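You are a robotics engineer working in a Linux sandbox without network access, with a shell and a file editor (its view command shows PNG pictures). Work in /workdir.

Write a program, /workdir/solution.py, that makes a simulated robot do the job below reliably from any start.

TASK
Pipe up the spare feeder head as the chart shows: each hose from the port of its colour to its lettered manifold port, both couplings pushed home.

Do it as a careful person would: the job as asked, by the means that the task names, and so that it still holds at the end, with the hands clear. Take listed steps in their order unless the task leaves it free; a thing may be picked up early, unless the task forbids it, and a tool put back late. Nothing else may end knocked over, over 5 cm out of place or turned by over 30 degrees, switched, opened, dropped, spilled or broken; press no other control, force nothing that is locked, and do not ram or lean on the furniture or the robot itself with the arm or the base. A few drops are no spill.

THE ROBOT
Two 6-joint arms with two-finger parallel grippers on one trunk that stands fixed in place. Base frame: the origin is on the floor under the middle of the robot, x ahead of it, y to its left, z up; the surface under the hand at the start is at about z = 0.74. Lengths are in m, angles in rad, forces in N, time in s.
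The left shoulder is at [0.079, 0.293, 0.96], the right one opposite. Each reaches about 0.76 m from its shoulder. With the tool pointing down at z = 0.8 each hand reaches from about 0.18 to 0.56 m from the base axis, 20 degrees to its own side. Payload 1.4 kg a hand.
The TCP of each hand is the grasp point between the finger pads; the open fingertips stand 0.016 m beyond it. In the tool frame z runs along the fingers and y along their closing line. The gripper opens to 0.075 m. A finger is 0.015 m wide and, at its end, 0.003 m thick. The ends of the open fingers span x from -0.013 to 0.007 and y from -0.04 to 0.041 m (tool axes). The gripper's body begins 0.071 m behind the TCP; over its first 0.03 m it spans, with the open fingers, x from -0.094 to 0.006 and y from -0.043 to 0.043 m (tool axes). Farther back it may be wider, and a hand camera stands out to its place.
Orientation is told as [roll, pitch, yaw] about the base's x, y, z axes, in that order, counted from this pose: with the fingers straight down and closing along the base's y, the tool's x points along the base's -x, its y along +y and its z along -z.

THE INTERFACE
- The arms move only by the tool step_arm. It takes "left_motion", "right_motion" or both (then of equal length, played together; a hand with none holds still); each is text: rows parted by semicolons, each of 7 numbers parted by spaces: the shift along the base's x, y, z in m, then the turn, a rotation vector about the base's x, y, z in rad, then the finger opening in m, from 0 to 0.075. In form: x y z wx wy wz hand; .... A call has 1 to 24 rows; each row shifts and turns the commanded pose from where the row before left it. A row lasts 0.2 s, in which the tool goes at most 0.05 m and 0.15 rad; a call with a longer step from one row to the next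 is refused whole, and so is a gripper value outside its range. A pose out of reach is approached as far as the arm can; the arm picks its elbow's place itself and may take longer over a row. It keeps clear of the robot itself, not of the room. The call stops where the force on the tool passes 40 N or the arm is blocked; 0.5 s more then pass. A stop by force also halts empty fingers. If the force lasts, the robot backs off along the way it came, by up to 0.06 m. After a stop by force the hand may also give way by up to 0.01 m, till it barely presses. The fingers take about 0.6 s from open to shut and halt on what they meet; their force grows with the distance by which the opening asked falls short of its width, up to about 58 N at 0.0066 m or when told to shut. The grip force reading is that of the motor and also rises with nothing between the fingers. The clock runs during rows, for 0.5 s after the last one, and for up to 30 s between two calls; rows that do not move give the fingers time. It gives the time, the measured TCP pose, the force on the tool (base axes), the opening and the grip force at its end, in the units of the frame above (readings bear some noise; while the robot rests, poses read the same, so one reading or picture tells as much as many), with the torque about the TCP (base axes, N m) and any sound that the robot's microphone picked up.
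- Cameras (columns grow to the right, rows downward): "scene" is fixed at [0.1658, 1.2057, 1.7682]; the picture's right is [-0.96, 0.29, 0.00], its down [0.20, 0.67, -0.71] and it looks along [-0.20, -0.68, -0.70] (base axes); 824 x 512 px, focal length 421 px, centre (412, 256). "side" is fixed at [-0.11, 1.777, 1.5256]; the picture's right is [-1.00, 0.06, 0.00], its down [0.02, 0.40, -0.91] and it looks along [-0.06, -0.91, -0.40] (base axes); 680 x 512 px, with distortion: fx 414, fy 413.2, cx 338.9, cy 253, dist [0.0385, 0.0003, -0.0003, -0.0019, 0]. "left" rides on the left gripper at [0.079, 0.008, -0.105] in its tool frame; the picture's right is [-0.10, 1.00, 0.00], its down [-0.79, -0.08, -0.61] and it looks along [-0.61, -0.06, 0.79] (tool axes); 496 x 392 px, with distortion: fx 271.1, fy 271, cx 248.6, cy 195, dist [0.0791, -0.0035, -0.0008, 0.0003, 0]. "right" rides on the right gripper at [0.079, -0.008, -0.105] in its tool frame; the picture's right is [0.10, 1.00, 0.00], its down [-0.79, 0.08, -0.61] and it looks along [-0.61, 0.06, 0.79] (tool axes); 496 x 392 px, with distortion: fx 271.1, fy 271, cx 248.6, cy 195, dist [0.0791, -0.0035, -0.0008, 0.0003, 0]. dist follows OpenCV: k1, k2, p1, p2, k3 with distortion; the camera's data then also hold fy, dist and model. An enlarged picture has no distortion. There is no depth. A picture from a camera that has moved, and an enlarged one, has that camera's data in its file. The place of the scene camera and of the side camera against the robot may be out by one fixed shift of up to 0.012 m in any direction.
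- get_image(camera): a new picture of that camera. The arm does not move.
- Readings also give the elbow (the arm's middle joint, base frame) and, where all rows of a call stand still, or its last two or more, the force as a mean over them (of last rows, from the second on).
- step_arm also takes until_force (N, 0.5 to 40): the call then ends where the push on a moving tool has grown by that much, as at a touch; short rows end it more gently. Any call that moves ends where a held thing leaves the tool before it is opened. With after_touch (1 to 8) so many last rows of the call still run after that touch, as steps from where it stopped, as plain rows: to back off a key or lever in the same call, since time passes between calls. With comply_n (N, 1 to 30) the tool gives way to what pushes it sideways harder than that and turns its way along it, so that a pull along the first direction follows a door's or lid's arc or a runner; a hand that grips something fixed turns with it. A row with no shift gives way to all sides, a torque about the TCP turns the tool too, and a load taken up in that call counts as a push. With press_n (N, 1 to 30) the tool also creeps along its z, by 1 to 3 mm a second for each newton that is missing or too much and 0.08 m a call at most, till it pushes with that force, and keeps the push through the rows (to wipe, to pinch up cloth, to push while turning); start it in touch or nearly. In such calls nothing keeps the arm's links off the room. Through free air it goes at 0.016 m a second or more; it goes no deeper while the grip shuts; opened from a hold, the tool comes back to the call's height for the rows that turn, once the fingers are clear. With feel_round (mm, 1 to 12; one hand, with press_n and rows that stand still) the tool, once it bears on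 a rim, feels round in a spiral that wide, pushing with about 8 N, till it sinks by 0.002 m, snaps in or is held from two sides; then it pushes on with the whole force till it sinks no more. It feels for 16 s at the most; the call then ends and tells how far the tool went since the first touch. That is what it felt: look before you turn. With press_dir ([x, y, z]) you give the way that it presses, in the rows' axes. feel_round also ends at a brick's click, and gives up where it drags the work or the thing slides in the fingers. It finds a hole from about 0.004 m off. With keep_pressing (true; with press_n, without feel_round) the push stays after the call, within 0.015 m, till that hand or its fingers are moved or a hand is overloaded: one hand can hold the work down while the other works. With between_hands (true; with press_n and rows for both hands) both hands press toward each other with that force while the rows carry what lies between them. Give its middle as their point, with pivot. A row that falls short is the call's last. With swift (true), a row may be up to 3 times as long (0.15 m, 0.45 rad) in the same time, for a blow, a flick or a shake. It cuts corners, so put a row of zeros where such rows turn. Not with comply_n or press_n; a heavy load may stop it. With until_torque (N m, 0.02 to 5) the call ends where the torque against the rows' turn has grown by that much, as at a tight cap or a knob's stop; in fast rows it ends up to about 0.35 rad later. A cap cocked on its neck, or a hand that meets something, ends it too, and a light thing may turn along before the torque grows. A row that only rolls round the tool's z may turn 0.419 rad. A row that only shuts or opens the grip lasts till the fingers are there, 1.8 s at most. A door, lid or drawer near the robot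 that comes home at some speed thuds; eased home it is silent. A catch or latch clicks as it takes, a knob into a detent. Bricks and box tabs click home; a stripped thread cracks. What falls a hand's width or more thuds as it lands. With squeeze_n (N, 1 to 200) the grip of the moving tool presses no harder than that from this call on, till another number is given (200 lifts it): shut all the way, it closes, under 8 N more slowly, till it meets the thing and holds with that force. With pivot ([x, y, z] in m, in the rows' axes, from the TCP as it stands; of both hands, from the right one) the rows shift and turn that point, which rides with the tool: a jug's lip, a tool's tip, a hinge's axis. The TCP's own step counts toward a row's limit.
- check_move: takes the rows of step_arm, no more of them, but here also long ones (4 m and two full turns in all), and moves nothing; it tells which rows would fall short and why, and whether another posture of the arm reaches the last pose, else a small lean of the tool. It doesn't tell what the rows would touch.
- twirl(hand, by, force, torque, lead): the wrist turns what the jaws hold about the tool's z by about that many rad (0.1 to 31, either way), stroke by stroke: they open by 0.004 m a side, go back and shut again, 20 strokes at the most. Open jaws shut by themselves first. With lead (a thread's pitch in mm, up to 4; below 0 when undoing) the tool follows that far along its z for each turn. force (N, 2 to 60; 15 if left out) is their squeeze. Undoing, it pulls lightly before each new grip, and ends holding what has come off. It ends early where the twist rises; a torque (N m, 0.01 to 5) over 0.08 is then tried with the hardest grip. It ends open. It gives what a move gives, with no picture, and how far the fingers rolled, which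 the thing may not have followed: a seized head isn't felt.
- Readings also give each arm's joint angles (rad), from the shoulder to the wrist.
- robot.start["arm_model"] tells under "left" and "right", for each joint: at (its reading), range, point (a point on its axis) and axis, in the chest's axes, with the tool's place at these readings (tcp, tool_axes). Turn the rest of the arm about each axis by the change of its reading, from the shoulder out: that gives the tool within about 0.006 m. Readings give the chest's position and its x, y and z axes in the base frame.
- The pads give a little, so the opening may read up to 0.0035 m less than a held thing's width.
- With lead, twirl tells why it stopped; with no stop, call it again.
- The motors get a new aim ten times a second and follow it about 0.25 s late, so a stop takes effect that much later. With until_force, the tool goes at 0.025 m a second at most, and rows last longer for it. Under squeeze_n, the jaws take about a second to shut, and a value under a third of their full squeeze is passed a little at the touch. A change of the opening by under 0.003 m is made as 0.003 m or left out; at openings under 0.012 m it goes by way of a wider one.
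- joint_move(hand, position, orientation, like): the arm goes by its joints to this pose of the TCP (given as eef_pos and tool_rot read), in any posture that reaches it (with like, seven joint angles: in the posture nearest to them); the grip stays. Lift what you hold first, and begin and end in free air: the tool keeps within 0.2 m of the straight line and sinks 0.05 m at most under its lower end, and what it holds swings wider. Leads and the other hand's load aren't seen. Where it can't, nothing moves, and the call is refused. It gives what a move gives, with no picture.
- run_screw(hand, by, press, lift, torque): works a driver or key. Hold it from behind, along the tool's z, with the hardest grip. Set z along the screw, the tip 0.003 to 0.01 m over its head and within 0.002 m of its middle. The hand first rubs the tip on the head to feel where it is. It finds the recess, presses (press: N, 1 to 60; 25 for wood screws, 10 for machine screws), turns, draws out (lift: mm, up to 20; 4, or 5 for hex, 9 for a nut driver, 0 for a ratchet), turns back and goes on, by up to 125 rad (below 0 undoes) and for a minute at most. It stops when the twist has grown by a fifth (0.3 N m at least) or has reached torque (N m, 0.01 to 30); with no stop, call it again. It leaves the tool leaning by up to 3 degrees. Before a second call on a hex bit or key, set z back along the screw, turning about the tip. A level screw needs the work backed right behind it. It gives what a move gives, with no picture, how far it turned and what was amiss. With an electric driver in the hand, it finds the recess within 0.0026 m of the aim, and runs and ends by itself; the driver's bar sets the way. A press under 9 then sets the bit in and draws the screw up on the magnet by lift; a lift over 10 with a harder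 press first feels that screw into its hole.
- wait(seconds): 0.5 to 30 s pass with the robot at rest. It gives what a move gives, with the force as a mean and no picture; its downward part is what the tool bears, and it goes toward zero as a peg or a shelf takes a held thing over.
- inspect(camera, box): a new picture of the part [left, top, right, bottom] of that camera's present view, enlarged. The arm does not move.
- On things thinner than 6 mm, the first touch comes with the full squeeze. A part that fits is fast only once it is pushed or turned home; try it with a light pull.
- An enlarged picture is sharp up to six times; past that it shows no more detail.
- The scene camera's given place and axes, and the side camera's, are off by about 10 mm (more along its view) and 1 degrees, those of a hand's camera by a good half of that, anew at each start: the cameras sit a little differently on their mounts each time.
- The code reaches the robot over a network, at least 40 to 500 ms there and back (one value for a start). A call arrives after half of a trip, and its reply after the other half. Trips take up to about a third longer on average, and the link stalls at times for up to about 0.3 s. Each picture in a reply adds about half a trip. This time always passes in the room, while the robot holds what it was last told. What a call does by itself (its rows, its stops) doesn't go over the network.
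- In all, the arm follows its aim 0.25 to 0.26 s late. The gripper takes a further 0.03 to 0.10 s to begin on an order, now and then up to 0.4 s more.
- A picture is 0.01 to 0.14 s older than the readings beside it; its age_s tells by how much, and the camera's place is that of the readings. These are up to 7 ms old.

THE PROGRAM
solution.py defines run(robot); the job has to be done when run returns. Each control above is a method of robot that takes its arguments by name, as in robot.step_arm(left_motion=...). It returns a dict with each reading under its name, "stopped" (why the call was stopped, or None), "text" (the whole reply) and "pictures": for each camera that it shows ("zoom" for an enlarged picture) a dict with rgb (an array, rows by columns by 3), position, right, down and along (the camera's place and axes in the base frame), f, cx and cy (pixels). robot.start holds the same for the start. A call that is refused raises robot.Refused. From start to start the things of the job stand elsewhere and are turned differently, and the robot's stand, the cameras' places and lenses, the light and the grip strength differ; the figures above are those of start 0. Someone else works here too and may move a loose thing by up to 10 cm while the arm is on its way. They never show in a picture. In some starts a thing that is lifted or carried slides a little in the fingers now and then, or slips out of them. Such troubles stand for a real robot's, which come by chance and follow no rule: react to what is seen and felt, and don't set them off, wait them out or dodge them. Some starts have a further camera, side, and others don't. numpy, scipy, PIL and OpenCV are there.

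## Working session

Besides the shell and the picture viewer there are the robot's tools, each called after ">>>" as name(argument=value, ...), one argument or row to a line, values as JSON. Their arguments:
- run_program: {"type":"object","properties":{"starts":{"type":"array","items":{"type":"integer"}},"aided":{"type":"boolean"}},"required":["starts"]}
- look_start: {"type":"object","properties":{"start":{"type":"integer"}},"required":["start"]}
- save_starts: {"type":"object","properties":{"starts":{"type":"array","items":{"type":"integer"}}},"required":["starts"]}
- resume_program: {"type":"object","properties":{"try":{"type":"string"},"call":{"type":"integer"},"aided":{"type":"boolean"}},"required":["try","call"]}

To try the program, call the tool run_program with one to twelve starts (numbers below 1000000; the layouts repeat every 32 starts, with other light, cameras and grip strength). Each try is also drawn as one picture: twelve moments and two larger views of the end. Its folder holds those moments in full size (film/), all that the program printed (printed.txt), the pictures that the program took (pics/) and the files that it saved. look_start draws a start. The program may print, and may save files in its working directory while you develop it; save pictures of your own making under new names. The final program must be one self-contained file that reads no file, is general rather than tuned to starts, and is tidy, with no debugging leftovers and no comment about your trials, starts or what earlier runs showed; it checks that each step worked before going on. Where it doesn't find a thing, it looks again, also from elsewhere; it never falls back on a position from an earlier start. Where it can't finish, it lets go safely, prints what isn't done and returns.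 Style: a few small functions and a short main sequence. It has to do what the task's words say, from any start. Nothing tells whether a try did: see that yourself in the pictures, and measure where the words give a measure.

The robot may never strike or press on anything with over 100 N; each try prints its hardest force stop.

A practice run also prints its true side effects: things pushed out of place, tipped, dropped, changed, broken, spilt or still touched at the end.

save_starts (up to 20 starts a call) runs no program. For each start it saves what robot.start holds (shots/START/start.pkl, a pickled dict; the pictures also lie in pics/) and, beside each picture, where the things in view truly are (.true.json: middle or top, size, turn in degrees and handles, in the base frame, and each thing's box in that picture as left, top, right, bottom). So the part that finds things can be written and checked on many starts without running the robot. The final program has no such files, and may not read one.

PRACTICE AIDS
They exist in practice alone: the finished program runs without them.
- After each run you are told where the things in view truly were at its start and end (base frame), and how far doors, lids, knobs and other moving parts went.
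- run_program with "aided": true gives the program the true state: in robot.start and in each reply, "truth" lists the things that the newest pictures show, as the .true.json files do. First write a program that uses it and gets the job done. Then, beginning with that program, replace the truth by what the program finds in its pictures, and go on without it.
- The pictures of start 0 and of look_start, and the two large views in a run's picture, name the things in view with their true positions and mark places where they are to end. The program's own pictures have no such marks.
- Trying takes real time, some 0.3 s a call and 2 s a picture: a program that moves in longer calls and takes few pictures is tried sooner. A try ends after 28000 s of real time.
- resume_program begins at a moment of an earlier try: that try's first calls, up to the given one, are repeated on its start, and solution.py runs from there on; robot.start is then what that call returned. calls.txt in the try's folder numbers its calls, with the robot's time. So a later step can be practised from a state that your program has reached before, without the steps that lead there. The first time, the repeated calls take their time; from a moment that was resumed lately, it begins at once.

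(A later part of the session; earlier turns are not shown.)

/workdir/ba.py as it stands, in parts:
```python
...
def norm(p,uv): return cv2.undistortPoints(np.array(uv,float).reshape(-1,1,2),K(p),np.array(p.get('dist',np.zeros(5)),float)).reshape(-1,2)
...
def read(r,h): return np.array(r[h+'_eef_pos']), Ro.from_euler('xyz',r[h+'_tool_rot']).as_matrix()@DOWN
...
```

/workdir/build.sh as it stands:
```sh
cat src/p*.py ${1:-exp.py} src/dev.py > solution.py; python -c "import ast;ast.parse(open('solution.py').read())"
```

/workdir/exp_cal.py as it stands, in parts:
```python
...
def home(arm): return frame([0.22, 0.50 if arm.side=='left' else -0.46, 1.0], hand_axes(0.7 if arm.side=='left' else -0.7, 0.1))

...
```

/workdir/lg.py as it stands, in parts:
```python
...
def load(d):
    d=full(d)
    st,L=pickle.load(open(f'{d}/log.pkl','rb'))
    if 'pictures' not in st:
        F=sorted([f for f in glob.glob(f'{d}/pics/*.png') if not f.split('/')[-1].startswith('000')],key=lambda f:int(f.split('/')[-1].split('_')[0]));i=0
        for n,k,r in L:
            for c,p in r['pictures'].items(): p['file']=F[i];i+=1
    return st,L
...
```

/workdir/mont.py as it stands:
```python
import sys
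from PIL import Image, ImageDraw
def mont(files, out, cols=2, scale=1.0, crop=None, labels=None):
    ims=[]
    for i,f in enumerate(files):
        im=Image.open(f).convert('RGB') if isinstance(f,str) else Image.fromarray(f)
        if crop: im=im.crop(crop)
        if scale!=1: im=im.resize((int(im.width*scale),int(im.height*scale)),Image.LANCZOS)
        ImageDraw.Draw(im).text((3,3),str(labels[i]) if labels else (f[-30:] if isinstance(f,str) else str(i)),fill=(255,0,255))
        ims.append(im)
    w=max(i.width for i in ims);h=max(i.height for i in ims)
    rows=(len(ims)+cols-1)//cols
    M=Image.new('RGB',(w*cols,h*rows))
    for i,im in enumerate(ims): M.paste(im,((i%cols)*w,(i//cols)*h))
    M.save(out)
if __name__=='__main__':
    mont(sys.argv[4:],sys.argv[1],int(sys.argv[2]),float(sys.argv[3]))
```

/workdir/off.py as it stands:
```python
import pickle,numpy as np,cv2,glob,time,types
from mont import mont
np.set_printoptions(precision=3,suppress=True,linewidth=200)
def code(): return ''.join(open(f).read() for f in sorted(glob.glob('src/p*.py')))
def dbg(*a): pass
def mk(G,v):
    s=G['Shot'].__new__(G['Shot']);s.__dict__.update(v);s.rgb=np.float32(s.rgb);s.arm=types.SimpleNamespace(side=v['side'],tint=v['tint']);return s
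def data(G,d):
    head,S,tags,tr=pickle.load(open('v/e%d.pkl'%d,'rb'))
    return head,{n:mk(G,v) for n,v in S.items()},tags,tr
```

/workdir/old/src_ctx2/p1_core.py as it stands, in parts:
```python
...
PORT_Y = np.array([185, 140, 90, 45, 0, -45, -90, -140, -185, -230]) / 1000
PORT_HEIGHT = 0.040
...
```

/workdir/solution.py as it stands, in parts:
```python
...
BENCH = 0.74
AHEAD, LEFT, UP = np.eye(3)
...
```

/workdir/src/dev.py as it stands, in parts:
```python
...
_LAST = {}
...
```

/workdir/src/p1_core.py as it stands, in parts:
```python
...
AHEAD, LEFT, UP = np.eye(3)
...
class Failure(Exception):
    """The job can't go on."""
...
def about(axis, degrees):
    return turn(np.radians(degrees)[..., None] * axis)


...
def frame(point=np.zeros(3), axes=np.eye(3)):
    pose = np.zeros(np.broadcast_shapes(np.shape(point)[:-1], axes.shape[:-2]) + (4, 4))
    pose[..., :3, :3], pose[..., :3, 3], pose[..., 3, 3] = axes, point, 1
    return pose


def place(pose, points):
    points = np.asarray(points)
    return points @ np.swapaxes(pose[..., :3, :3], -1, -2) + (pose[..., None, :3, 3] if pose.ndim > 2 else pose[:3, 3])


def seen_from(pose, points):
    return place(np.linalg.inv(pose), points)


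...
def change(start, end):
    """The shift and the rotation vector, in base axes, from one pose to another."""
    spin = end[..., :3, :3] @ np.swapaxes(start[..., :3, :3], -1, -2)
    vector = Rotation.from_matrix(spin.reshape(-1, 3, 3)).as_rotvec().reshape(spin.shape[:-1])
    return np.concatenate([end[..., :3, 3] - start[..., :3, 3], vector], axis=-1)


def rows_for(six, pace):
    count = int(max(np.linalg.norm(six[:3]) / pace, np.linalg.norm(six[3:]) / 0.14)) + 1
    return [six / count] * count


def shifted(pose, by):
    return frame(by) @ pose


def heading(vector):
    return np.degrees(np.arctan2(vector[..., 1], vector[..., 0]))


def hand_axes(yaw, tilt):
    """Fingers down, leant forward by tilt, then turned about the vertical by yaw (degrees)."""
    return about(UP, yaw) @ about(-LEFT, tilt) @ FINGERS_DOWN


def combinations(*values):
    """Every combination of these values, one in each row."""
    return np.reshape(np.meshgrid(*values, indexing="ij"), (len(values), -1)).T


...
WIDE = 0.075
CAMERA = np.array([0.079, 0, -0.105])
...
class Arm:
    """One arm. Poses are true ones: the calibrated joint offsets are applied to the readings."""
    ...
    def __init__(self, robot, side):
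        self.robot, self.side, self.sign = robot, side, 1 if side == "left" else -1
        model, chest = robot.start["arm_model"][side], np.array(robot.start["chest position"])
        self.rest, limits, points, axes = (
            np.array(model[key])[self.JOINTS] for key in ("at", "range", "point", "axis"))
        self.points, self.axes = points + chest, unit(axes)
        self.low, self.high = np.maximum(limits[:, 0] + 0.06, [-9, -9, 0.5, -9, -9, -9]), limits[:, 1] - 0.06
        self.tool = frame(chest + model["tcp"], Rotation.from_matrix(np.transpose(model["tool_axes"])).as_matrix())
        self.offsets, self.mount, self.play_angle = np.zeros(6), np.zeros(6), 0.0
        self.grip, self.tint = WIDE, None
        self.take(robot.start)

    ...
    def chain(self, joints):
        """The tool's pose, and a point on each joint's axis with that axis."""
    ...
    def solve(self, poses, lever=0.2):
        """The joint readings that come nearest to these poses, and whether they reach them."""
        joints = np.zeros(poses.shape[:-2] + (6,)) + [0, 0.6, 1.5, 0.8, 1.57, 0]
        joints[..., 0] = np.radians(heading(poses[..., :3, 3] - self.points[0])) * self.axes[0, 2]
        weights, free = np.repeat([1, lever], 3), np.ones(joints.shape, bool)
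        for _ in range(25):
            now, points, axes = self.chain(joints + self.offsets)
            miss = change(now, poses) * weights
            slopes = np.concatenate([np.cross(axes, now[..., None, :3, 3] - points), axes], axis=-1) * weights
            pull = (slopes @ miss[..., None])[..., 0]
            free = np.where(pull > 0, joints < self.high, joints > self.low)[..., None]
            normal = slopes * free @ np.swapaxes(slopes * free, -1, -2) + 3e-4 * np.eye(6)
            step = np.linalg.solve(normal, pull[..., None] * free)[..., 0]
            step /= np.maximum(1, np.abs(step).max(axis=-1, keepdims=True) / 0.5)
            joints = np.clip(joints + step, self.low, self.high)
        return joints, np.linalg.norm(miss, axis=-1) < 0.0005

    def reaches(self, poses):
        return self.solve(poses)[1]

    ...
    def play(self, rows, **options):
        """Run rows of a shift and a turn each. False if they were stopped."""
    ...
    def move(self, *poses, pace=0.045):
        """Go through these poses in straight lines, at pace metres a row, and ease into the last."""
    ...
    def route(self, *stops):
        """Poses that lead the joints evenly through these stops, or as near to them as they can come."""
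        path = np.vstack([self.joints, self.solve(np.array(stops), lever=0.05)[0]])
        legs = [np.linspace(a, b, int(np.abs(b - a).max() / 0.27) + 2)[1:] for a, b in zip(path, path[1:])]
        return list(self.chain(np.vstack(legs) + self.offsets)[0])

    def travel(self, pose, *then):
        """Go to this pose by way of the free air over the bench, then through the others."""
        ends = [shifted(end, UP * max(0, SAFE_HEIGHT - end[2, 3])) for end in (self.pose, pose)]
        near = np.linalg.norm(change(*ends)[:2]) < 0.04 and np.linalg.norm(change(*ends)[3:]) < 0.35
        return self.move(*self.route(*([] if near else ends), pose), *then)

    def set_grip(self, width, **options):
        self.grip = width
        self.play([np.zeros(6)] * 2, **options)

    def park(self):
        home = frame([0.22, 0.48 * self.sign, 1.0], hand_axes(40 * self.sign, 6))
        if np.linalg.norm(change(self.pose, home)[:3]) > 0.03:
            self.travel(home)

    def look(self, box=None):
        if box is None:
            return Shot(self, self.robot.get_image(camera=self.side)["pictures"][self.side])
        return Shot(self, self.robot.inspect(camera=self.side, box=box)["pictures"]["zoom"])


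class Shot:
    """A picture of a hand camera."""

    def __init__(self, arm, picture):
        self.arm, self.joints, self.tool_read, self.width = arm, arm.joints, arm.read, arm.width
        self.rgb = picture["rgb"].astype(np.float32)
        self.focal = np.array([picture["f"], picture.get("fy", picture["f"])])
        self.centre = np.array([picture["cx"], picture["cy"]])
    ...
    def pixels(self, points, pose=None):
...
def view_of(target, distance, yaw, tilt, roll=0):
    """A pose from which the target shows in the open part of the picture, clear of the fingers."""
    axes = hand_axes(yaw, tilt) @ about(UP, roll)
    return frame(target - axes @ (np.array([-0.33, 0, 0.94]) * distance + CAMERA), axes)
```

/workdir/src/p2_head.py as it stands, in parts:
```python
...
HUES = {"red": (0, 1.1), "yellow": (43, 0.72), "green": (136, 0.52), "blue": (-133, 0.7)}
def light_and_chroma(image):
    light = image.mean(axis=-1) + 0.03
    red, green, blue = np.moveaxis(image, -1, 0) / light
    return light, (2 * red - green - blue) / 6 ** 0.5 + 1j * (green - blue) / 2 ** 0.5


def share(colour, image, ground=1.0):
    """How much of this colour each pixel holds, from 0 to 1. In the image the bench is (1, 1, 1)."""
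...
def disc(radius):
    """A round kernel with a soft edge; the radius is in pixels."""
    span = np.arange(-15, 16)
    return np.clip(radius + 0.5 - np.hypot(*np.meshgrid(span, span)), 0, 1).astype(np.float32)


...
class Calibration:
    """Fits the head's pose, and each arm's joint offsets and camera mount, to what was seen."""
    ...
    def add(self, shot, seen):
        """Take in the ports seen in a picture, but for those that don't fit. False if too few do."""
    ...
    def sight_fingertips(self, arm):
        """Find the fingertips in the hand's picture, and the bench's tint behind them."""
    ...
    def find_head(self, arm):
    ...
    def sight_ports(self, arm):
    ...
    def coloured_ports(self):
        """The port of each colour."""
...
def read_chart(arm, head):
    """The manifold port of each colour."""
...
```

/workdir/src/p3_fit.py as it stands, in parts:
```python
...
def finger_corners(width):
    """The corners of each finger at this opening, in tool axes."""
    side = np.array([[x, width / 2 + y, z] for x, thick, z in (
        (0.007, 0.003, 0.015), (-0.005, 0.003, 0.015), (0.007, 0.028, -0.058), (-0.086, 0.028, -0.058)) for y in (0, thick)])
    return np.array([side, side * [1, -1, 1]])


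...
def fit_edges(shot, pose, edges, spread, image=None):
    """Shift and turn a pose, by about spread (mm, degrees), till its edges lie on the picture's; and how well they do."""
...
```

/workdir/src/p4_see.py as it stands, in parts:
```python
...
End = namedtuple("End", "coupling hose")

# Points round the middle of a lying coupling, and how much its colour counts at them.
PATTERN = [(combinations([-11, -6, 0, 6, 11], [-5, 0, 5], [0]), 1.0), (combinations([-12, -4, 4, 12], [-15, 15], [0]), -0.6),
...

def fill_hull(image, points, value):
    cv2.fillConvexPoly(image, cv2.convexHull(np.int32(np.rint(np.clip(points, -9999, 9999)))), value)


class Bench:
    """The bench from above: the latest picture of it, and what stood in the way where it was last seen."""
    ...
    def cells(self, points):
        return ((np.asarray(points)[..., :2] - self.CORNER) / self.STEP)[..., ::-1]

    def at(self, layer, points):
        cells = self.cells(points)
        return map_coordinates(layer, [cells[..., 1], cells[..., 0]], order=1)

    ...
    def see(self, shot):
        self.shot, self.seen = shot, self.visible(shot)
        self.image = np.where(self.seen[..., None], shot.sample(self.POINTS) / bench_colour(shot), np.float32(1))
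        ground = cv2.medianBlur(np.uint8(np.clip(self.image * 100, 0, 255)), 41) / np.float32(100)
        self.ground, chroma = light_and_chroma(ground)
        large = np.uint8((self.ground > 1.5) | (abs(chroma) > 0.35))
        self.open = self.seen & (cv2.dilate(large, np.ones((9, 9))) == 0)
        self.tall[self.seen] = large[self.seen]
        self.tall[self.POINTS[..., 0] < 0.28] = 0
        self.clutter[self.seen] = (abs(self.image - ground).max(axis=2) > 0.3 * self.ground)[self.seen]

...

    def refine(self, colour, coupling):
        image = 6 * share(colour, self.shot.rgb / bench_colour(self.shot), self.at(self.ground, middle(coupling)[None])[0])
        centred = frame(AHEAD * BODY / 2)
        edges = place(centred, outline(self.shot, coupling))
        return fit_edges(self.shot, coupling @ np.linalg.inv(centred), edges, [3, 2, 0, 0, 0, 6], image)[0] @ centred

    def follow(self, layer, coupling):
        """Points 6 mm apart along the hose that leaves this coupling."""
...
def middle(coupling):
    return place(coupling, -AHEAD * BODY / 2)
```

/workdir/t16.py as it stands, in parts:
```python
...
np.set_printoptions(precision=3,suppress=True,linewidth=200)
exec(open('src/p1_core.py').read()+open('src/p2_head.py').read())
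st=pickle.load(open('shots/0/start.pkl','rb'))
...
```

```bash
cd /workdir; python - <<'E'
s=open('src/p4_see.py').read()
a=s.index('# Points round');b=s.index('def fill_hull')
s=s[:a]+'''# Points round the middle of a lying coupling in mm, and how much its colour counts at them.
FLANKS = combinations([-9, -3, 3, 9], [-5.5, 5.5], [0])
SURROUND = [(combinations([-12, -4, 4, 12], [-15, 15], [0]), -0.4), (combinations([28, 33], [-5, 0, 5], [0]), -0.5),
            (combinations([-28, -33], [-8, 8], [0]), -0.5), (combinations([-29, -33, -37], [0], [0]), 0.3)]


'''+s[b:]
a=s.index('        ground = cv2.medianBlur');b=s.index('    def refine')
s=s[:a]+'''        light, chroma = light_and_chroma(self.image)
        self.ground = cv2.medianBlur(np.uint8(np.clip(light * 100, 1, 255)), 41) / np.float32(100)
        things = (abs(light - 1) > 0.4) | (abs(chroma) > 0.27)
        large = cv2.morphologyEx(cv2.medianBlur(np.uint8(things | ~self.seen), 9), cv2.MORPH_OPEN, np.ones((29, 29))) * self.seen
        self.open = self.seen & (cv2.dilate(large, np.ones((5, 5))) == 0)
        self.tall[self.seen] = (large * (self.POINTS[..., 0] > 0.28))[self.seen]
        self.clutter[self.seen] = (things | (light > 1.3 * self.ground))[self.seen]

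    def ends(self, colour):
        """The loose ends of this colour in the latest picture, the clearest first."""
        layer, found = share(colour, self.image, self.ground) * self.open, []
        thick = cv2.erode(cv2.blur(layer, (3, 3)), np.uint8(disc(3) > 0.5))
        tries = combinations(*[np.arange(-0.012, 0.013, 0.002)] * 2, [0], np.arange(0, 360, 10))
        while thick.max() > 0.5:
            row, col = np.unravel_index(thick.argmax(), thick.shape)
            cv2.circle(thick, (int(col), int(row)), 10, 0, -1)
            poses = frame(self.POINTS[row, col] + tries[:, :3], about(UP, tries[:, 3]))
            scores = self.at(layer, place(poses, FLANKS / 1000)).reshape(-1, 4, 2).min(axis=2).mean(axis=1)
            scores += sum(weight * self.at(layer, place(poses, points / 1000)).mean(axis=1) for points, weight in SURROUND)
            if scores.max() > 0.7:
                pose = poses[scores.argmax()] @ frame([BODY / 2, 0, BENCH + HALF_WIDTH - self.POINTS[0, 0, 2]])
                pose, fit = self.refine(colour, pose)
                options = [End(way, self.follow(layer, way)) for way in (pose, pose @ frame(-AHEAD * BODY, about(UP, 180)))]
                end = max(options, key=lambda option: self.at(layer, option.hose[:8]).sum())
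                dbg('cand', colour, end.coupling[:2, 3], heading(end.coupling[:, 0]).round(), scores.max().round(2), fit.round(2), [len(o.hose) for o in options])
                if len(end.hose) > 4:
                    found.append((scores.max() + fit, end))
        ends = []
        for _, end in sorted(found, key=lambda entry: -entry[0]):
            if all(np.linalg.norm(middle(end.coupling) - middle(other.coupling)) > 0.016 for other in ends):
                ends.append(end)
        return ends

'''+s[b:]
s=s.replace('''        return fit_edges(self.shot, coupling @ np.linalg.inv(centred), edges, [3, 2, 0, 0, 0, 6], image)[0] @ centred
''','''        pose, fit = fit_edges(self.shot, coupling @ np.linalg.inv(centred), edges, [3, 2, 0, 0, 0, 6], image)
        return pose @ centred, fit
''')
open('src/p4_see.py','w').write(s)
E
cat > t19.py <<'E'
from off import *
import sys
exec(code())
def dbg(*a): C.append(a)
def drawmap(b,ends):
    im=np.uint8(np.clip(b.image*110*b.seen[...,None],0,255)).copy();im[b.seen&~b.open]//=2
    for e in ends:
        cv2.arrowedLine(im,*[tuple(int(v) for v in b.cells(place(e.coupling,[x,0,0]))) for x in (-.014,.03)],(255,0,255),1)
        for q in b.cells(e.hose): cv2.circle(im,(int(round(q[0])),int(round(q[1]))),1,(0,0,0),-1)
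    r,c=np.nonzero(b.seen);return im[r.min():r.max(),c.min():c.max()][::-1,::-1].copy()
if __name__=='__main__':
  TR=[];FA=[];MI=[];RES=[];out=[]
  for d in (19,27,11,24,6,13):
    head,S,tags,tr=data(globals(),d);b=Bench(head);M=[]
    for n,s in S.items():
        tag=tags.get(n,'')
        if not tag.startswith(('survey','close')): continue
        b.see(s);E=[];bad=False
        for col in [*HUES,'white']:
            C=[];ends=b.ends(col);E+=ends;T=[t for t in tr if t['name']==col+' coupling'];got=[]
            for e in ends:
                c=[c for c in C if np.allclose(c[2],e.coupling[:2,3])][0]
                p=place(e.coupling,[-.011,0,0]);i=np.argmin([np.linalg.norm(np.array(t['centre'])-p) for t in T])
                dp=(p-T[i]['centre'])[:2]*1000;dy=(heading(e.coupling[:,0])-T[i]['yaw']-90+180)%360-180
                if np.linalg.norm(dp)>38 or abs(dy)>25 or i in got: FA.append((d,n,col,*dp.round(),round(dy),c[4],c[5],c[6]));bad=True
                else: TR.append((c[4],c[5],len(e.hose)));M.append((p[0]+1j*p[1],complex(*T[i]['centre'][:2]),dy,s.side=='left'));got.append(i)
            for i,t in enumerate(T):
                a=np.radians(t['yaw']+90);q=np.array(t['centre'])+np.array([[u*np.cos(a)-v*np.sin(a),u*np.sin(a)+v*np.cos(a),0] for u in (-.08,-.04,0,.03) for v in (-.025,.025)])
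                if i not in got and b.at(np.float32(b.seen),q).min()>.9: MI.append((d,n,col));bad=True
        if bad: out.append(drawmap(b,E))
    M=np.array(M);p,q=M[:,0],M[:,1];r=((q-q.mean())*np.conj(p-p.mean())).sum();r/=abs(r);e=abs((p-p.mean())*r-(q-q.mean()))*1000
    print(d,len(M),'rot %.1f'%np.degrees(np.angle(r)),'res med %.1f max %.1f'%(np.median(e),e.max()),'yaw sd %.1f max %.0f'%(M[:,2].real.std(),abs(M[:,2].real).max()))
  print('true pct',np.percentile(TR,[0,5,25,50],axis=0).T);print(len(FA),'false');[print(' ',*f) for f in FA[:25]];print('miss',MI)
  if out: mont(out[:12],'v/a.png',4,.6)
E
time python t19.py
```

```text
19 10 rot 2.9 res med 3.1 max 7.4 yaw sd 1.2 max 3
27 15 rot -1.1 res med 1.5 max 5.8 yaw sd 2.3 max 5
11 24 rot 2.0 res med 2.7 max 7.7 yaw sd 2.1 max 6
24 12 rot -1.3 res med 1.9 max 5.8 yaw sd 1.1 max 3
6 19 rot 2.3 res med 2.3 max 6.3 yaw sd 2.3 max 6
13 18 rot 0.3 res med 1.8 max 5.3 yaw sd 2.4 max 7
true pct [[ 0.73  0.99  1.19  1.26]
 [ 0.69  0.7   0.75  0.77]
 [ 5.    6.   12.   19.  ]]
30 false
  19 28 white 78.0 425.0 67 1.05 0.58 [7, 1]
  19 28 white 79.0 370.0 -98 0.9 0.54 [8, 1]
  19 30 white 80.0 425.0 70 1.2 0.57 [6, 1]
  19 30 white 82.0 375.0 -106 0.88 0.54 [8, 1]
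  19 32 white 88.0 431.0 78 0.97 0.54 [9, 1]
  19 32 white 89.0 384.0 -108 0.9 0.54 [6, 1]
  27 25 white 161.0 462.0 -96 1.12 0.65 [7, 1]
  27 25 white 166.0 510.0 81 1.01 0.6 [7, 1]
  27 25 white 177.0 1075.0 -1 0.77 0.62 [13, 1]
  27 27 white 167.0 513.0 80 1.16 0.57 [6, 1]
  27 27 white 159.0 458.0 -96 1.09 0.54 [8, 1]
  27 29 white 169.0 469.0 -93 1.15 0.59 [7, 1]
  27 29 white 175.0 519.0 81 0.77 0.59 [11, 1]
  11 26 green 13.0 -12.0 87 0.95 0.59 [9, 1]
  11 32 white 241.0 151.0 168 0.79 0.53 [20, 1]
  24 28 white 228.0 537.0 -123 0.77 0.56 [7, 1]
  24 28 white 294.0 601.0 -26 0.72 0.47 [20, 1]
  24 30 green 315.0 -335.0 -47 0.83 0.55 [11, 1]
  24 30 green 314.0 -267.0 136 0.74 0.56 [8, 1]
  24 30 white 232.0 584.0 52 0.74 0.59 [18, 1]
  24 32 white 233.0 585.0 49 0.87 0.63 [24, 1]
  24 64 white 231.0 189.0 165 0.98 0.53 [8, 1]
  6 54 blue 7.0 -24.0 87 0.78 0.51 [9, 1]
  13 26 white 138.0 466.0 101 1.19 0.6 [5, 1]
  13 26 white 135.0 419.0 -75 0.97 0.63 [7, 1]
miss [(11, 26, 'green')]
real	0m53.334s
user	1m30.735s
sys	0m0.355s
```

View /workdir/v/a.png

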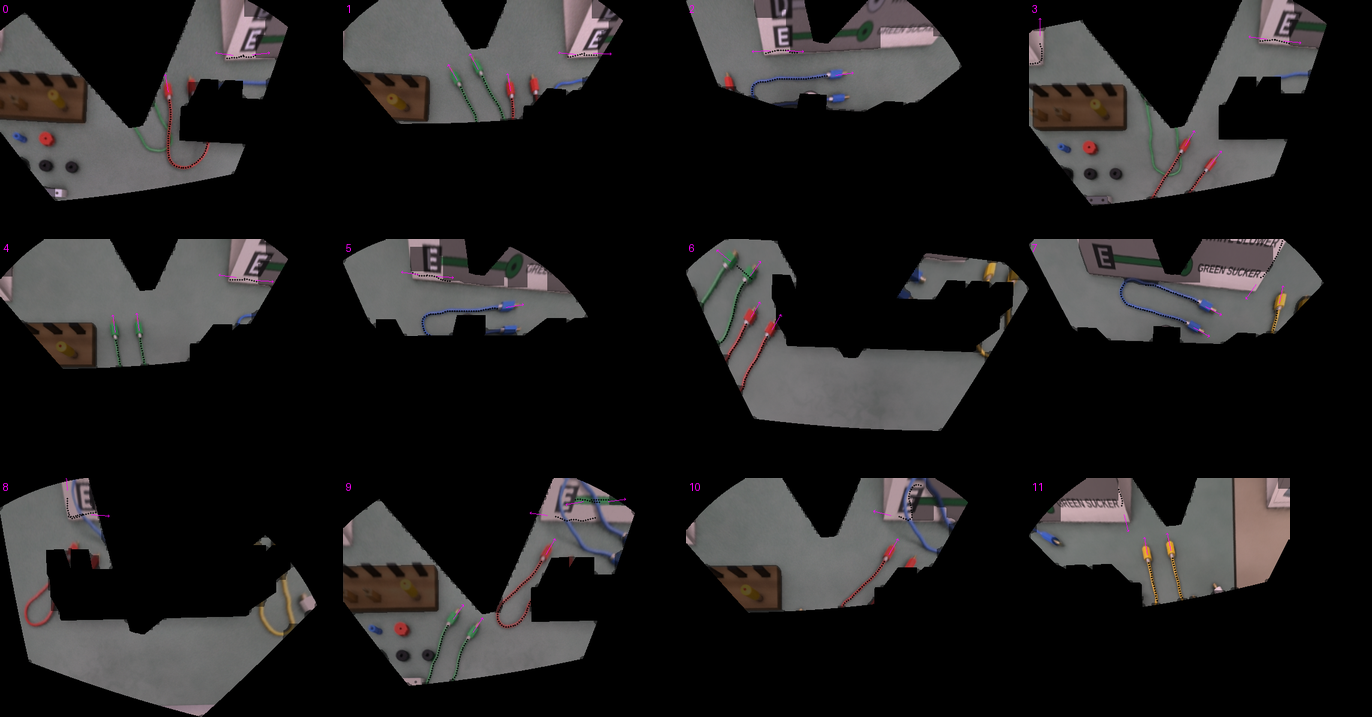

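```bash
cd /workdir; python - <<'E'
s=open('src/p4_see.py').read()
s=s.replace('''        large = cv2.morphologyEx(cv2.medianBlur(np.uint8(things | ~self.seen), 9), cv2.MORPH_OPEN, np.ones((29, 29))) * self.seen
''','''        crowded = cv2.blur(np.float32(things), (31, 31)) > 0.72 * cv2.blur(np.float32(self.seen), (31, 31))
        large = cv2.dilate(np.uint8(crowded & self.seen), np.ones((15, 15)))
''').replace("if len(end.hose) > 4:","if len(end.hose) > 4 and fit > 0.66:")
s=s.replace('''    def refine(self''','''    def hose_near(self, colour, site):
        """Where the hose that was expected at this site lies in the latest picture; None if it isn't there."""
        layer = share(colour, self.image, self.ground) * self.open
        aside, yaw = combinations(np.arange(-0.025, 0.026, 0.001), np.arange(-40, 41, 5)).T
        poses = site @ frame(aside[:, None] * LEFT, about(UP, yaw))
        across = self.at(layer, place(poses, combinations([-12, -6, 0, 6, 12], [-9, -3, 0, 3, 9], [0]) / 1000))
        scores = across.reshape(-1, 5, 5).mean(axis=1) @ [-0.3, 0.3, 0.4, 0.3, -0.3] - 5 * abs(aside)
        return poses[scores.argmax()] if scores.max() > 0.35 else None

    def refine(self''')
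open('src/p4_see.py','w').write(s)
s=open('src/p1_core.py').read()
s=s.replace('''    def look(self, box=None):
        if box is None:
            return Shot(self, self.robot.get_image(camera=self.side)["pictures"][self.side])
        return Shot(self, self.robot.inspect(camera=self.side, box=box)["pictures"]["zoom"])
''','''    def look(self, box=None):
        if box is not None:
            return Shot(self, self.robot.inspect(camera=self.side, box=box)["pictures"]["zoom"])
        self.shot = Shot(self, self.robot.get_image(camera=self.side)["pictures"][self.side])
        return self.shot

    def zoom(self, point, half):
        """An enlarged picture round this point, half pixels to each side."""
        spot = self.shot.pixels(place(self.shot.tool, seen_from(self.pose, point)))
        half = np.array([half, 0.8 * half])
        spot = np.clip(spot, half, self.shot.rgb.shape[1::-1] - half)
        return self.look([int(v) for v in (*spot - half, *spot + half)])
''').replace("self.grip, self.tint = WIDE, None","self.grip, self.tint, self.shot = WIDE, None, None")
s=s.replace('''        weights, free = np.repeat([1, lever], 3), np.ones(joints.shape, bool)''','''        weights = np.repeat([1, lever], 3)''')
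open('src/p1_core.py','w').write(s)
E
cat > src/p5_grasp.py <<'E'

# ---------------------------------------------------------------- choosing where and how to take hold

# A place to take hold of: its pose, with x toward the coupling's tip, how far behind the shoulder it is, and the end.
Site = namedtuple("Site", "pose behind end")
Grasp = namedtuple("Grasp", "cost arm site tool plugs")
GRIP_BEHIND, PLUG_TILT, NEAR_END = 0.0245, 30, 0.08


def sites_of(end):
    sites = [Site(end.coupling @ frame(-AHEAD * GRIP_BEHIND), GRIP_BEHIND, end)]
    for i in range(3, min(len(end.hose) - 2, 45), 3):
        pose = frame(end.hose[i], about(UP, heading(end.hose[i - 2] - end.hose[i + 2])))
        sites.append(Site(pose, BODY + FERRULE + 0.006 * i, end))
    return sites


def radius_and_opening(site):
    return (HALF_WIDTH, 0.034) if site.behind < BODY else (HOSE_RADIUS, 0.024)


def tool_on(radius, yaw=0, tilt=PLUG_TILT, lean=0):
    """The tool's pose in a site's frame, with the lowest corner of the shut fingertips on the bench."""
    depth = (radius - (radius + 0.003) * abs(np.sin(np.radians(lean)))) / np.cos(np.radians(lean))
    return (frame(axes=about(AHEAD, lean)) @ frame(-np.multiply.outer(depth, UP), hand_axes(yaw, tilt))
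            @ frame([-0.0065, 0, -0.015]))


HOLD = frame(-AHEAD * GRIP_BEHIND) @ tool_on(HALF_WIDTH)


def hand_points(width):
    """Points on the fingers, the gripper's body and the camera, in tool axes."""
    tips, roots = np.split(finger_corners(width), 2, axis=1)
    return np.vstack([np.linspace(tips, roots, 8).reshape(-1, 3),
                      combinations(np.linspace(-0.094, 0.006, 5), np.linspace(-0.06, 0.06, 6), [-0.06, -0.1]),
                      CAMERA + combinations(*[[-0.025, 0, 0.025]] * 3)])


def clearance(bench, tools, width):
    """How far the hand stays from the head and from tall things, at each of these poses."""
    points = place(tools, hand_points(width))
    local = place(np.linalg.inv(bench.head), points)
    gaps = [np.maximum(low - local, local - high).max(axis=-1) for low, high in bench.boxes]
    gaps.append(np.where(bench.at(bench.tall, points) > 0.5, points[..., 2] - BENCH - 0.085, 1))
    gaps.append(np.where(hand_points(width)[:, 2] < -0.05, points[..., 2] - BENCH - 0.012, 1))
    return np.min(gaps, axis=(0, -1))


def clutter_beside(bench, poses, radius, width):
    """How much lies where the fingers come down on both sides of these poses."""
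    sides = np.outer([-1, 1], np.linspace(radius + 0.005, width / 2 + 0.004, 4)).ravel()
    return bench.at(bench.clutter, place(poses, combinations(np.linspace(-0.006, 0.014, 5), sides, [0]))).mean(axis=-1)


def best_grasp(bench, arms, sites, failed):
    """The best way to take hold at one of these sites; best of all is one with which the first arm can plug."""
    yaw, tilt, lean = combinations([0, 180], [0, 15, PLUG_TILT, 38], [-24, -12, 0, 12, 24]).T
    grasps = []
    for site in sites:
        radius, width = radius_and_opening(site)
        tools = site.pose @ tool_on(radius, yaw, tilt, lean)
        room = clearance(bench, tools, width)
        costs = (2.5 * clutter_beside(bench, site.pose, radius, width) + (lean / 24) ** 2 * 0.003 / radius
                 + 0.002 * abs(tilt - 20) + 0.2 * (yaw > 0) + np.clip(1 - room / 0.012, 0, 1) * 0.6
                 + 4 * site.behind + 0.6 * (site.behind > NEAR_END)
                 + 0.8 * sum(np.linalg.norm(site.pose[:3, 3] - spot) < 0.015 for spot in failed))
        for arm in arms:
            plugs = (arm.side == "left") & (site.behind < BODY) & (yaw == 0) & (tilt == PLUG_TILT) & (abs(lean) < 20)
            grasps += [Grasp(costs[i] + 1.0 * (not plugs[i]), arm, site, tools[i], plugs[i])
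                       for i in np.flatnonzero((room > 0.002) & arm.reaches(tools))]
    return min(grasps, key=lambda grasp: grasp.cost, default=None)


def best_spot(bench, grasp, plugger, port, anchor):
    """The tool's pose for laying down what it holds, clear and near the port; anchor is where the hose is plugged."""
    site, near = grasp.site, grasp.site.behind <= NEAR_END
    x, y, yaw = combinations(np.arange(-0.2, 0.0, 0.025), np.arange(-0.39, 0.38, 0.025), [-30, 0, 30]).T
    points = place(bench.head, np.c_[x, y, np.full_like(x, site.pose[2, 3] - bench.head[2, 3])])
    poses = frame(points, about(UP, yaw + (0 if near else heading(site.pose[:, 0]))))
    tools = poses @ np.linalg.inv(site.pose) @ grasp.tool
    couplings = frame(points * [1, 1, 0] + UP * (BENCH + HALF_WIDTH), about(UP, yaw * near)) @ frame(AHEAD * min(site.behind, 0.22))
    costs = (np.linalg.norm(couplings[:, :3, 3] - port + AHEAD * 0.09, axis=1) + 0.001 * abs(yaw)
             + 0.6 * np.linalg.norm(points - site.pose[:3, 3], axis=1)
             + 2 * bench.at(bench.clutter, place(couplings, combinations(np.linspace(-0.05, 0.01, 9), np.linspace(-0.025, 0.025, 9), [0]))).mean(axis=1)
             + 1.0 * ~(plugger if near else grasp.arm).reaches(couplings @ HOLD)
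             + 1.0 * (clearance(bench, couplings @ HOLD, 0.034) < 0.015)
             + 1.0 * (np.linalg.norm(points - site.pose[:3, 3], axis=1) < 0.04))
    able = grasp.arm.reaches(tools) & (clearance(bench, tools, 0.034) > 0.008) & (points[:, 0] > 0.27)
    if anchor is not None:
        able &= np.linalg.norm(points - anchor, axis=1) < HOSE_LENGTH - 0.08 - site.behind
    return tools[np.where(able, costs, np.inf).argmin()] if able.any() else grasp.tool


def way_round(head, grasp, goal):
    """Stops from a grasp to over a goal that take the hose out the way it lies, and keep it off the head."""
    start, end = (seen_from(head, pose[:3, 3]) for pose in (grasp.tool, goal))
    back = -grasp.site.end.coupling[:3, 0]
    lane = np.clip(start[1] + start[0] * back[1] / max(-back[0], 0.1), -0.33, 0.29) if start[0] > 0 else start[1]
    stops = [(start[0], start[1], 0.1 if start[0] > -0.04 else 0.06, grasp.tool)]
    if start[0] > 0:
        stops.append((min(start[0], 0.07), lane, 0.1, grasp.tool))
    if start[0] > 0 or abs(end[1] - lane) > 0.12:
        stops += [(-0.16, lane, 0.07, goal), (-0.16, end[1], 0.07, goal)]
    stops.append((end[0], end[1], 0.06, goal))
    return [frame(place(head, stop[:3]), stop[3][:3, :3]) for stop in stops]

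E
cat > src/p6_job.py <<'E'

# ---------------------------------------------------------------- pushing a coupling home

STIFFNESS = np.array([300, 300, 300, 14, 14, 14])
FLEX = 0.00027


def give(arm, force, point):
    """The shift and turn of the aim that makes the soft joints press with this force at this point."""
    pose, pivots, axes = arm.chain(arm.joints)
    torques = (np.cross(point - pivots, force) * axes).sum(axis=1)
    return change(pose, arm.chain(arm.joints + torques / STIFFNESS)[0])


def push_home(arm, port, hold):
    """Push the held coupling, whose tip is at the port or in it, until it snaps in; then ease off."""
    def tip():
        return place(arm.pose @ np.linalg.inv(hold), AHEAD * STEM)

    def go(*aims):
        nonlocal aim
        rows = [row for old, new in zip((aim, *aims), aims) for row in rows_for(new - old, 0.012)]
        aim = aims[-1] if arm.play(rows) else change(start, arm.read)

    inward, start, aim = np.r_[port[:3, 0], 0, 0, 0], arm.read, np.zeros(6)
    first = depth = seen_from(port, tip())[0]
    force, lead, trim, snapped = 0, 0.0, np.zeros(6), False
    for _ in range(22):
        lead = max(lead, depth + 0.002 - first)
        trim[2] += 0.00025 * np.clip(arm.force[2], -4, 4)
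        steady, peak = (lead * inward + trim + give(arm, push * inward[:3], tip()) for push in (min(force, 15), force))
        go(*([peak, peak + 0.001 * inward, peak + 0.002 * inward, steady] if force > 15 else [steady]))
        before, depth = depth, seen_from(port, tip())[0] - FLEX * min(force, 15)
        snapped = "snap" in str(arm.reply.get("heard"))
        dbg('push', force, 'tip', (seen_from(port, tip()) * 1000).round(1), 'depth %.1f' % (depth * 1000), arm.force, arm.reply['stopped'], snapped, tru())
        if snapped or force > 30 or (force > 10 and depth < 0.003):
            break
        force += (depth - before < 0.001) * (3 if force < 15 else 4)
    go((depth - first) * inward)
    dbg('eased', arm.force, tru())
    return snapped


def grip(arm, squeeze):
    """Shut the fingers; the width of what they hold."""
    arm.set_grip(0.0, squeeze_n=squeeze)
    return arm.width


def let_go(arm):
    arm.set_grip(max(arm.width + 0.016, 0.024))
    arm.move(shifted(arm.pose, UP * 0.07), pace=0.025)


# ---------------------------------------------------------------- the job

class Job:
    # Places to look at, in the head's frame, for each arm.
    SURVEY = {"left": [(0.16, 0), (0.14, 0.34), (-0.04, 0.36), (-0.11, 0.08), (-0.11, -0.16)],
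              "right": [(-0.06, -0.37), (0.14, -0.37)]}

    def __init__(self, arms):
        self.arms, self.plugger = arms, arms[0]
        self.last_seen, self.failed, self.done = {}, [], set()

    def prepare(self):
        """Calibrate on the head, read the chart and the ports' colours, and look over the bench."""
        calibration = Calibration(self.arms)
        for arm in self.arms:
            calibration.sight_fingertips(self.use(arm))
            if arm is self.plugger:
                calibration.find_head(arm)
            calibration.sight_ports(arm)
        self.head, self.bench = calibration.head, Bench(calibration.head)
        self.survey(self.arms[1])
        lettered, coloured = read_chart(self.use(self.plugger), self.head), calibration.coloured_ports()
        self.pairs = {colour: (coloured[colour], lettered[colour]) for colour in lettered}
        self.survey(self.plugger)

    def survey(self, arm):
        for x, y in self.SURVEY[arm.side]:
            self.overlook(arm, place(self.head, [x, y, -PORT_HEIGHT]))
            for colour in [*HUES, "white"]:
                self.note(colour, self.bench.ends(colour))

    def note(self, colour, ends):
        if len(ends) >= len(self.last_seen.get(colour, [0])):
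            self.last_seen[colour] = [middle(end.coupling) for end in ends]
        return ends

    def use(self, arm):
        """Get the other arm out of this one's way."""
        self.arms[arm is self.arms[0]].park()
        return arm

    def port(self, index):
        return self.head @ frame(LEFT * PORT_Y[index])

    def overlook(self, arm, point):
        yaw = 0.6 * heading(point - arm.points[0])
        poses = np.array([view_of(point, distance, yaw, tilt) for tilt in (0, 8, 16, 24, 32) for distance in (0.36, 0.32, 0.28)])
        arm.grip = 0.0
        self.use(arm).travel(poses[arm.reaches(poses).argmax()])
        self.bench.see(arm.look())

    def find(self, colour):
        """The best grasp on a loose end of this hose: looks where it was last, then everywhere."""
        places = [(arm, place(self.head, [x, y, -PORT_HEIGHT])) for arm in self.arms for x, y in self.SURVEY[arm.side]]
        if self.last_seen.get(colour):
            point = np.mean(self.last_seen[colour], axis=0)
            places.sort(key=lambda entry: np.linalg.norm(entry[1] - point))
            places.insert(0, (self.arms[int(np.linalg.norm((point - self.plugger.points[0])[:2]) > 0.62 and point[1] < 0)], point))
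        for arm, point in places:
            self.overlook(arm, point)
            ends = self.bench.ends(colour)
            grasp = best_grasp(self.bench, self.arms, [site for end in ends for site in sites_of(end)], self.failed)
            dbg('find', colour, arm.side, point, len(ends), desc(grasp))
            if grasp:
                self.last_seen[colour] = [middle(end.coupling) for end in ends]
                return grasp
        return None

    def close_in(self, colour, grasp):
        """Look at the site from just over it, and choose the grasp anew from there."""
        arm, site = self.use(grasp.arm), grasp.site
        arm.grip = radius_and_opening(site)[1]
        arm.travel(frame(site.pose[:3, 3], grasp.tool[:3, :3]) @ frame([0, 0, -0.12]))
        self.bench.see(arm.look())
        if site.behind < BODY:
            sites = [sites_of(end)[0] for end in self.bench.ends(colour)]
            sites = [new for new in sites if np.linalg.norm(change(new.pose, site.pose)[:3]) < 0.03]
        else:
            pose = self.bench.hose_near(colour, site.pose)
            sites = [] if pose is None else [site._replace(pose=pose)]
        return best_grasp(self.bench, [arm], sites, self.failed)

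    def pick(self, grasp):
        """Take hold; False if the fingers find nothing."""
        arm = grasp.arm
        arm.travel(shifted(grasp.tool, UP * 0.1), shifted(grasp.tool, UP * 0.025))
        arm.move(shifted(grasp.tool, UP * -0.002), pace=0.01)
        dbg('down', (change(grasp.tool, arm.pose) * [1000, 1000, 1000, 57, 57, 57]).round(1), arm.force, arm.reply['stopped'])
        if grip(arm, 200 if grasp.site.behind < BODY else 25) > 0.002:
            return True
        let_go(arm)
        return False

    def carry(self, grasp, goal):
        arm = grasp.arm
        return arm.move(shifted(arm.pose, UP * 0.03), *arm.route(*way_round(self.head, grasp, goal)), goal, pace=0.03)

    def lay_down(self, grasp, index, anchor):
        """Put what is held where it can be taken for plugging into this port."""
        arm = grasp.arm
        spot = best_spot(self.bench, grasp, self.plugger, self.port(index)[:3, 3], anchor)
        dbg('spot', spot[:3, 3], heading(spot[:, 1]) - 90)
        if self.carry(grasp._replace(tool=arm.pose), shifted(spot, UP * 0.002)) or arm.width < 0.002:
            return let_go(arm)
        arm.travel(shifted(grasp.tool, UP * 0.05), grasp.tool)
        let_go(arm)

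    def sight(self, port, hold):
        """From before the port: its pose and the tool's in the coupling's frame, or None for a hold that won't do."""
        arm = self.plugger
        shot = arm.zoom(place(port, -AHEAD * 0.045), 60)
        coupling, fit = fit_edges(shot, shot.tool @ np.linalg.inv(hold), HELD_EDGES, [3, 0.7, 2, 1, 6, 1])
        seen, ring_fit = fit_edges(shot, port, PORT_EDGES, [0, 2, 2, 0, 0, 0])
        hold = np.linalg.inv(coupling) @ shot.tool
        off = change(HOLD, hold)
        dbg('sight', 'fit %.2f ring %.2f' % (fit, ring_fit), 'hold', (off * [1000, 1000, 1000, 57, 57, 57]).round(1), 'port', (change(port, seen)[:3] * 1000).round(1), tru())
        good = fit > 0.55 and abs(off[0]) < 0.009 and off[2] < 0.007 and -0.3 < off[4] < 0.16
        return (seen if ring_fit > 0.6 else port, hold) if good else None

    def plug(self, grasp, index):
        """Carry the held coupling to a port and push it home."""
        arm, port, hold = self.plugger, self.port(index), HOLD

        def before(gap, rise=0.0):
            return port @ frame([-gap, 0, rise]) @ hold
        if not self.carry(grasp, before(0.06)):
            return False
        for rise in (0, -0.0015, 0.0015, 0, -0.003, 0.003):
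            seen = arm.move(before(0.046), pace=0.008) and arm.width > 0.012 and self.sight(self.port(index), hold)
            if not seen:
                return False
            port, hold = seen
            arm.move(before(STEM + 0.008, rise), pace=0.008)
            arm.move(before(STEM + 0.003, rise), pace=0.003)
            dbg('at', (seen_from(port, place(arm.pose @ np.linalg.inv(hold), AHEAD * STEM)) * 1000).round(1), tru())
            if push_home(arm, port, hold):
                let_go(arm)
                return True
            arm.move(before(0.06), pace=0.008)
        return False

    def gap(self, colour, index):
        """How far a coupling of this colour stands out of this port; None if there is none."""
        arm, port = self.use(self.plugger), self.port(index)
        arm.grip = 0.0
        arm.travel(view_of(place(port, -AHEAD * 0.01), 0.2, 0, 0))
        shot = arm.zoom(place(port, -AHEAD * 0.01), 60)
        dbg('gap', colour, index, tru())
        return 0.0

    def step(self, colour):
        """Take one loose end of a hose, and plug it in or bring it nearer to that."""
        grasp = self.find(colour)
        if grasp is None:
            raise Failure("no loose end of the %s hose can be found and reached" % colour)
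        self.failed.append(grasp.site.pose[:3, 3])
        grasp = self.close_in(colour, grasp)
        dbg('close', desc(grasp))
        if grasp is None or not self.pick(grasp):
            return
        arm, start = grasp.arm, grasp.site.pose[:3, 3]
        dbg('picked', arm.width, tru(colour))
        side = 1 if seen_from(self.head, grasp.site.end.hose.mean(axis=0))[1] > -0.1 else -1
        index = max(set(self.pairs[colour]) - self.done, key=lambda i: side * PORT_Y[i])
        anchor = next((place(self.port(i), -AHEAD * (BODY + FERRULE)) for i in self.done & set(self.pairs[colour])), None)
        others = [point for point in self.last_seen[colour] if np.linalg.norm(point - middle(grasp.site.end.coupling)) > 0.02]
        if grasp.plugs and 0.013 < arm.width < 0.018 and self.plug(grasp, index):
            self.done.add(index)
            self.gap(colour, index)
            away = (others or [start])[0] - self.port(index)[:3, 3]
            self.last_seen[colour] = [(self.port(index)[:3, 3] + away * min(1, 0.26 / np.linalg.norm(away))) * [1, 1, 0] + UP * BENCH]
            return
        if arm.width > 0.002:
            self.lay_down(grasp, index, anchor)
        self.last_seen[colour] = [arm.pose[:3, 3] * [1, 1, 0] + UP * BENCH + AHEAD * min(grasp.site.behind, 0.2)]

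    def connect(self, colour):
        self.failed = []
        for _ in range(10):
            if set(self.pairs[colour]) <= self.done:
                return True
            self.step(colour)
        return set(self.pairs[colour]) <= self.done


def run(robot):
    arms = [Arm(robot, "left"), Arm(robot, "right")]
    job = Job(arms)
    job.prepare()
    for colour in sorted(job.pairs, key=lambda colour: np.ptp(PORT_Y[list(job.pairs[colour])])):
        try:
            if not job.connect(colour):
                print("Not done: the %s hose." % colour)
        except Failure as failure:
            print("Not done:", failure)
    for arm in arms:
        arm.park()
E
cat >> src/dev.py <<'E'
def desc(g):
    if g is None: return None
    l = np.linalg.inv(g.site.pose) @ g.tool
    return '%s cost %.2f s %.3f at %s hd %.0f z %s plugs %s' % (g.arm.side, g.cost, g.site.behind, g.site.pose[:2, 3].round(3), heading(g.site.pose[:, 0]), l[:3, 2].round(2), g.plugs)
def tru(colour=None):
    T = [t for t in _LAST.get('truth') or [] if 'coupling' in t['name']]
    return [(t['centre'], t['yaw'] + 90, t['tilt']) for t in T if colour and colour in t['name']] or ''
E
: > exp.py; sh build.sh; cat > t22.py <<'E'
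from off import *
exec(code());exec(open('src/dev.py').read().split('def desc')[1].join(['def desc','']).split('def tru')[0])
import json
for d in (27,11,24,6,13):
    head,S,tags,tr=data(globals(),d);b=Bench(head);print('==',d)
    st=pickle.load(open('shots/%d/start.pkl'%d,'rb'));arms=[Arm(types.SimpleNamespace(start=st),s) for s in ('left','right')]
    best={}
    for n,s in S.items():
        if not tags.get(n,'').startswith('survey'): continue
        b.see(s)
        for col in [*HUES,'white']:
            e=b.ends(col)
            if e and sum(len(x.hose) for x in e)>sum(len(x.hose) for x in best.get(col,(0,[]))[1]): best[col]=(n,e)
    for col,(n,e) in best.items():
        b.see(S[n]);t=time.time();g=best_grasp(b,arms,[s for x in e for s in sites_of(x)],[]);t1=time.time()
        sp=best_spot(b,g,arms[0],head[:3,3],None) if g and not g.plugs else None
        print(col,len(e),desc(g),'' if sp is None else ('->',sp[:2,3],round(heading(sp[:,1])-90)),'%.1f %.1f'%(t1-t,time.time()-t1))
E
python t22.py
```

```text
== 27
red 2 left cost 0.12 s 0.025 at [0.398 0.37 ] hd -39 z [ 0.5   0.   -0.87] plugs True  0.3 0.0
yellow 1 right cost 1.41 s 0.072 at [ 0.505 -0.229] hd -12 z [ 0.26 -0.   -0.97] plugs False ('->', array([0.336, 0.111]), 0) 0.3 0.4
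green 2 left cost 0.21 s 0.025 at [0.574 0.529] hd 7 z [ 0.5   0.18 -0.85] plugs True  0.2 0.0
blue 1 left cost 2.50 s 0.162 at [0.638 0.159] hd -80 z [ 0.5   0.18 -0.85] plugs False ('->', array([0.28 , 0.137]), -80) 0.2 0.4
white 2 right cost 1.11 s 0.025 at [ 0.555 -0.34 ] hd 1 z [ 0.26 -0.   -0.97] plugs False ('->', array([0.386, 0.111]), 0) 0.8 0.4
== 11
red 1 left cost 0.21 s 0.025 at [0.506 0.52 ] hd -30 z [ 0.5  -0.18 -0.85] plugs True  0.4 0.0
green 2 left cost 1.54 s 0.072 at [0.602 0.602] hd -23 z [ 0.5   0.18 -0.85] plugs False ('->', array([0.328, 0.275]), 0) 0.5 0.3
yellow 2 right cost 1.24 s 0.054 at [ 0.603 -0.083] hd -9 z [ 0.5  -0.   -0.87] plugs False ('->', array([0.351, 0.226]), 30) 0.4 0.3
blue 2 left cost 1.96 s 0.025 at [0.602 0.197] hd -120 z [ 0.26  0.2  -0.94] plugs False ('->', array([0.381, 0.249]), 0) 0.4 0.3
white 2 left cost 0.12 s 0.025 at [ 0.439 -0.125] hd -28 z [ 0.5  -0.   -0.87] plugs True  0.8 0.0
== 24
red 1 left cost 0.21 s 0.025 at [0.62  0.314] hd -29 z [ 0.5  -0.18 -0.85] plugs True  0.4 0.0
green 2 left cost 0.12 s 0.025 at [0.424 0.499] hd -34 z [ 0.5   0.   -0.87] plugs True  0.4 0.0
blue 2 left cost 1.76 s 0.025 at [0.672 0.113] hd -120 z [ 0.    0.41 -0.91] plugs False ('->', array([0.357, 0.133]), 0) 0.4 0.3
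white 2 right cost 1.11 s 0.025 at [ 0.487 -0.275] hd 30 z [ 0.26  0.   -0.97] plugs False ('->', array([0.378, 0.113]), 0) 0.5 0.4
yellow 2 right cost 1.12 s 0.025 at [ 0.628 -0.205] hd 12 z [ 0.5   0.   -0.87] plugs False ('->', array([0.374, 0.113]), 0) 0.3 0.4
== 6
green 2 left cost 2.27 s 0.072 at [0.639 0.61 ] hd -7 z [ 0.5   0.35 -0.79] plugs False ('->', array([0.331, 0.265]), 0) 0.4 0.4
red 1 left cost 2.27 s 0.162 at [0.54  0.527] hd -52 z [ 0.5   0.   -0.87] plugs False ('->', array([0.282, 0.275]), -52) 0.4 0.3
blue 1 left cost 2.34 s 0.054 at [0.676 0.279] hd -97 z [-0.26  0.39 -0.88] plugs False ('->', array([0.305, 0.166]), -150) 0.4 0.3
white 2 left cost 0.34 s 0.025 at [ 0.506 -0.137] hd -30 z [ 0.5  -0.18 -0.85] plugs True  0.8 0.0
yellow 2 right cost 1.12 s 0.025 at [ 0.616 -0.094] hd 33 z [ 0.5  -0.   -0.87] plugs False ('->', array([0.377, 0.17 ]), 0) 0.3 0.4
== 13
red 2 left cost 0.12 s 0.025 at [0.407 0.34 ] hd 15 z [ 0.5  -0.   -0.87] plugs True  0.4 0.0
green 2 left cost 0.12 s 0.025 at [0.62  0.492] hd -14 z [ 0.5   0.   -0.87] plugs True  0.4 0.0
white 2 right cost 1.11 s 0.025 at [ 0.549 -0.228] hd -20 z [ 0.26 -0.   -0.97] plugs False ('->', array([0.382, 0.13 ]), 0) 0.2 0.4
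blue 2 left cost 1.73 s 0.025 at [0.655 0.079] hd -90 z [ 0.5   0.35 -0.79] plugs False ('->', array([0.378, 0.15 ]), 0) 0.5 0.3
yellow 2 right cost 1.20 s 0.025 at [ 0.611 -0.133] hd 11 z [ 0.5   0.   -0.87] plugs False ('->', array([0.378, 0.155]), 0) 0.4 0.4
```

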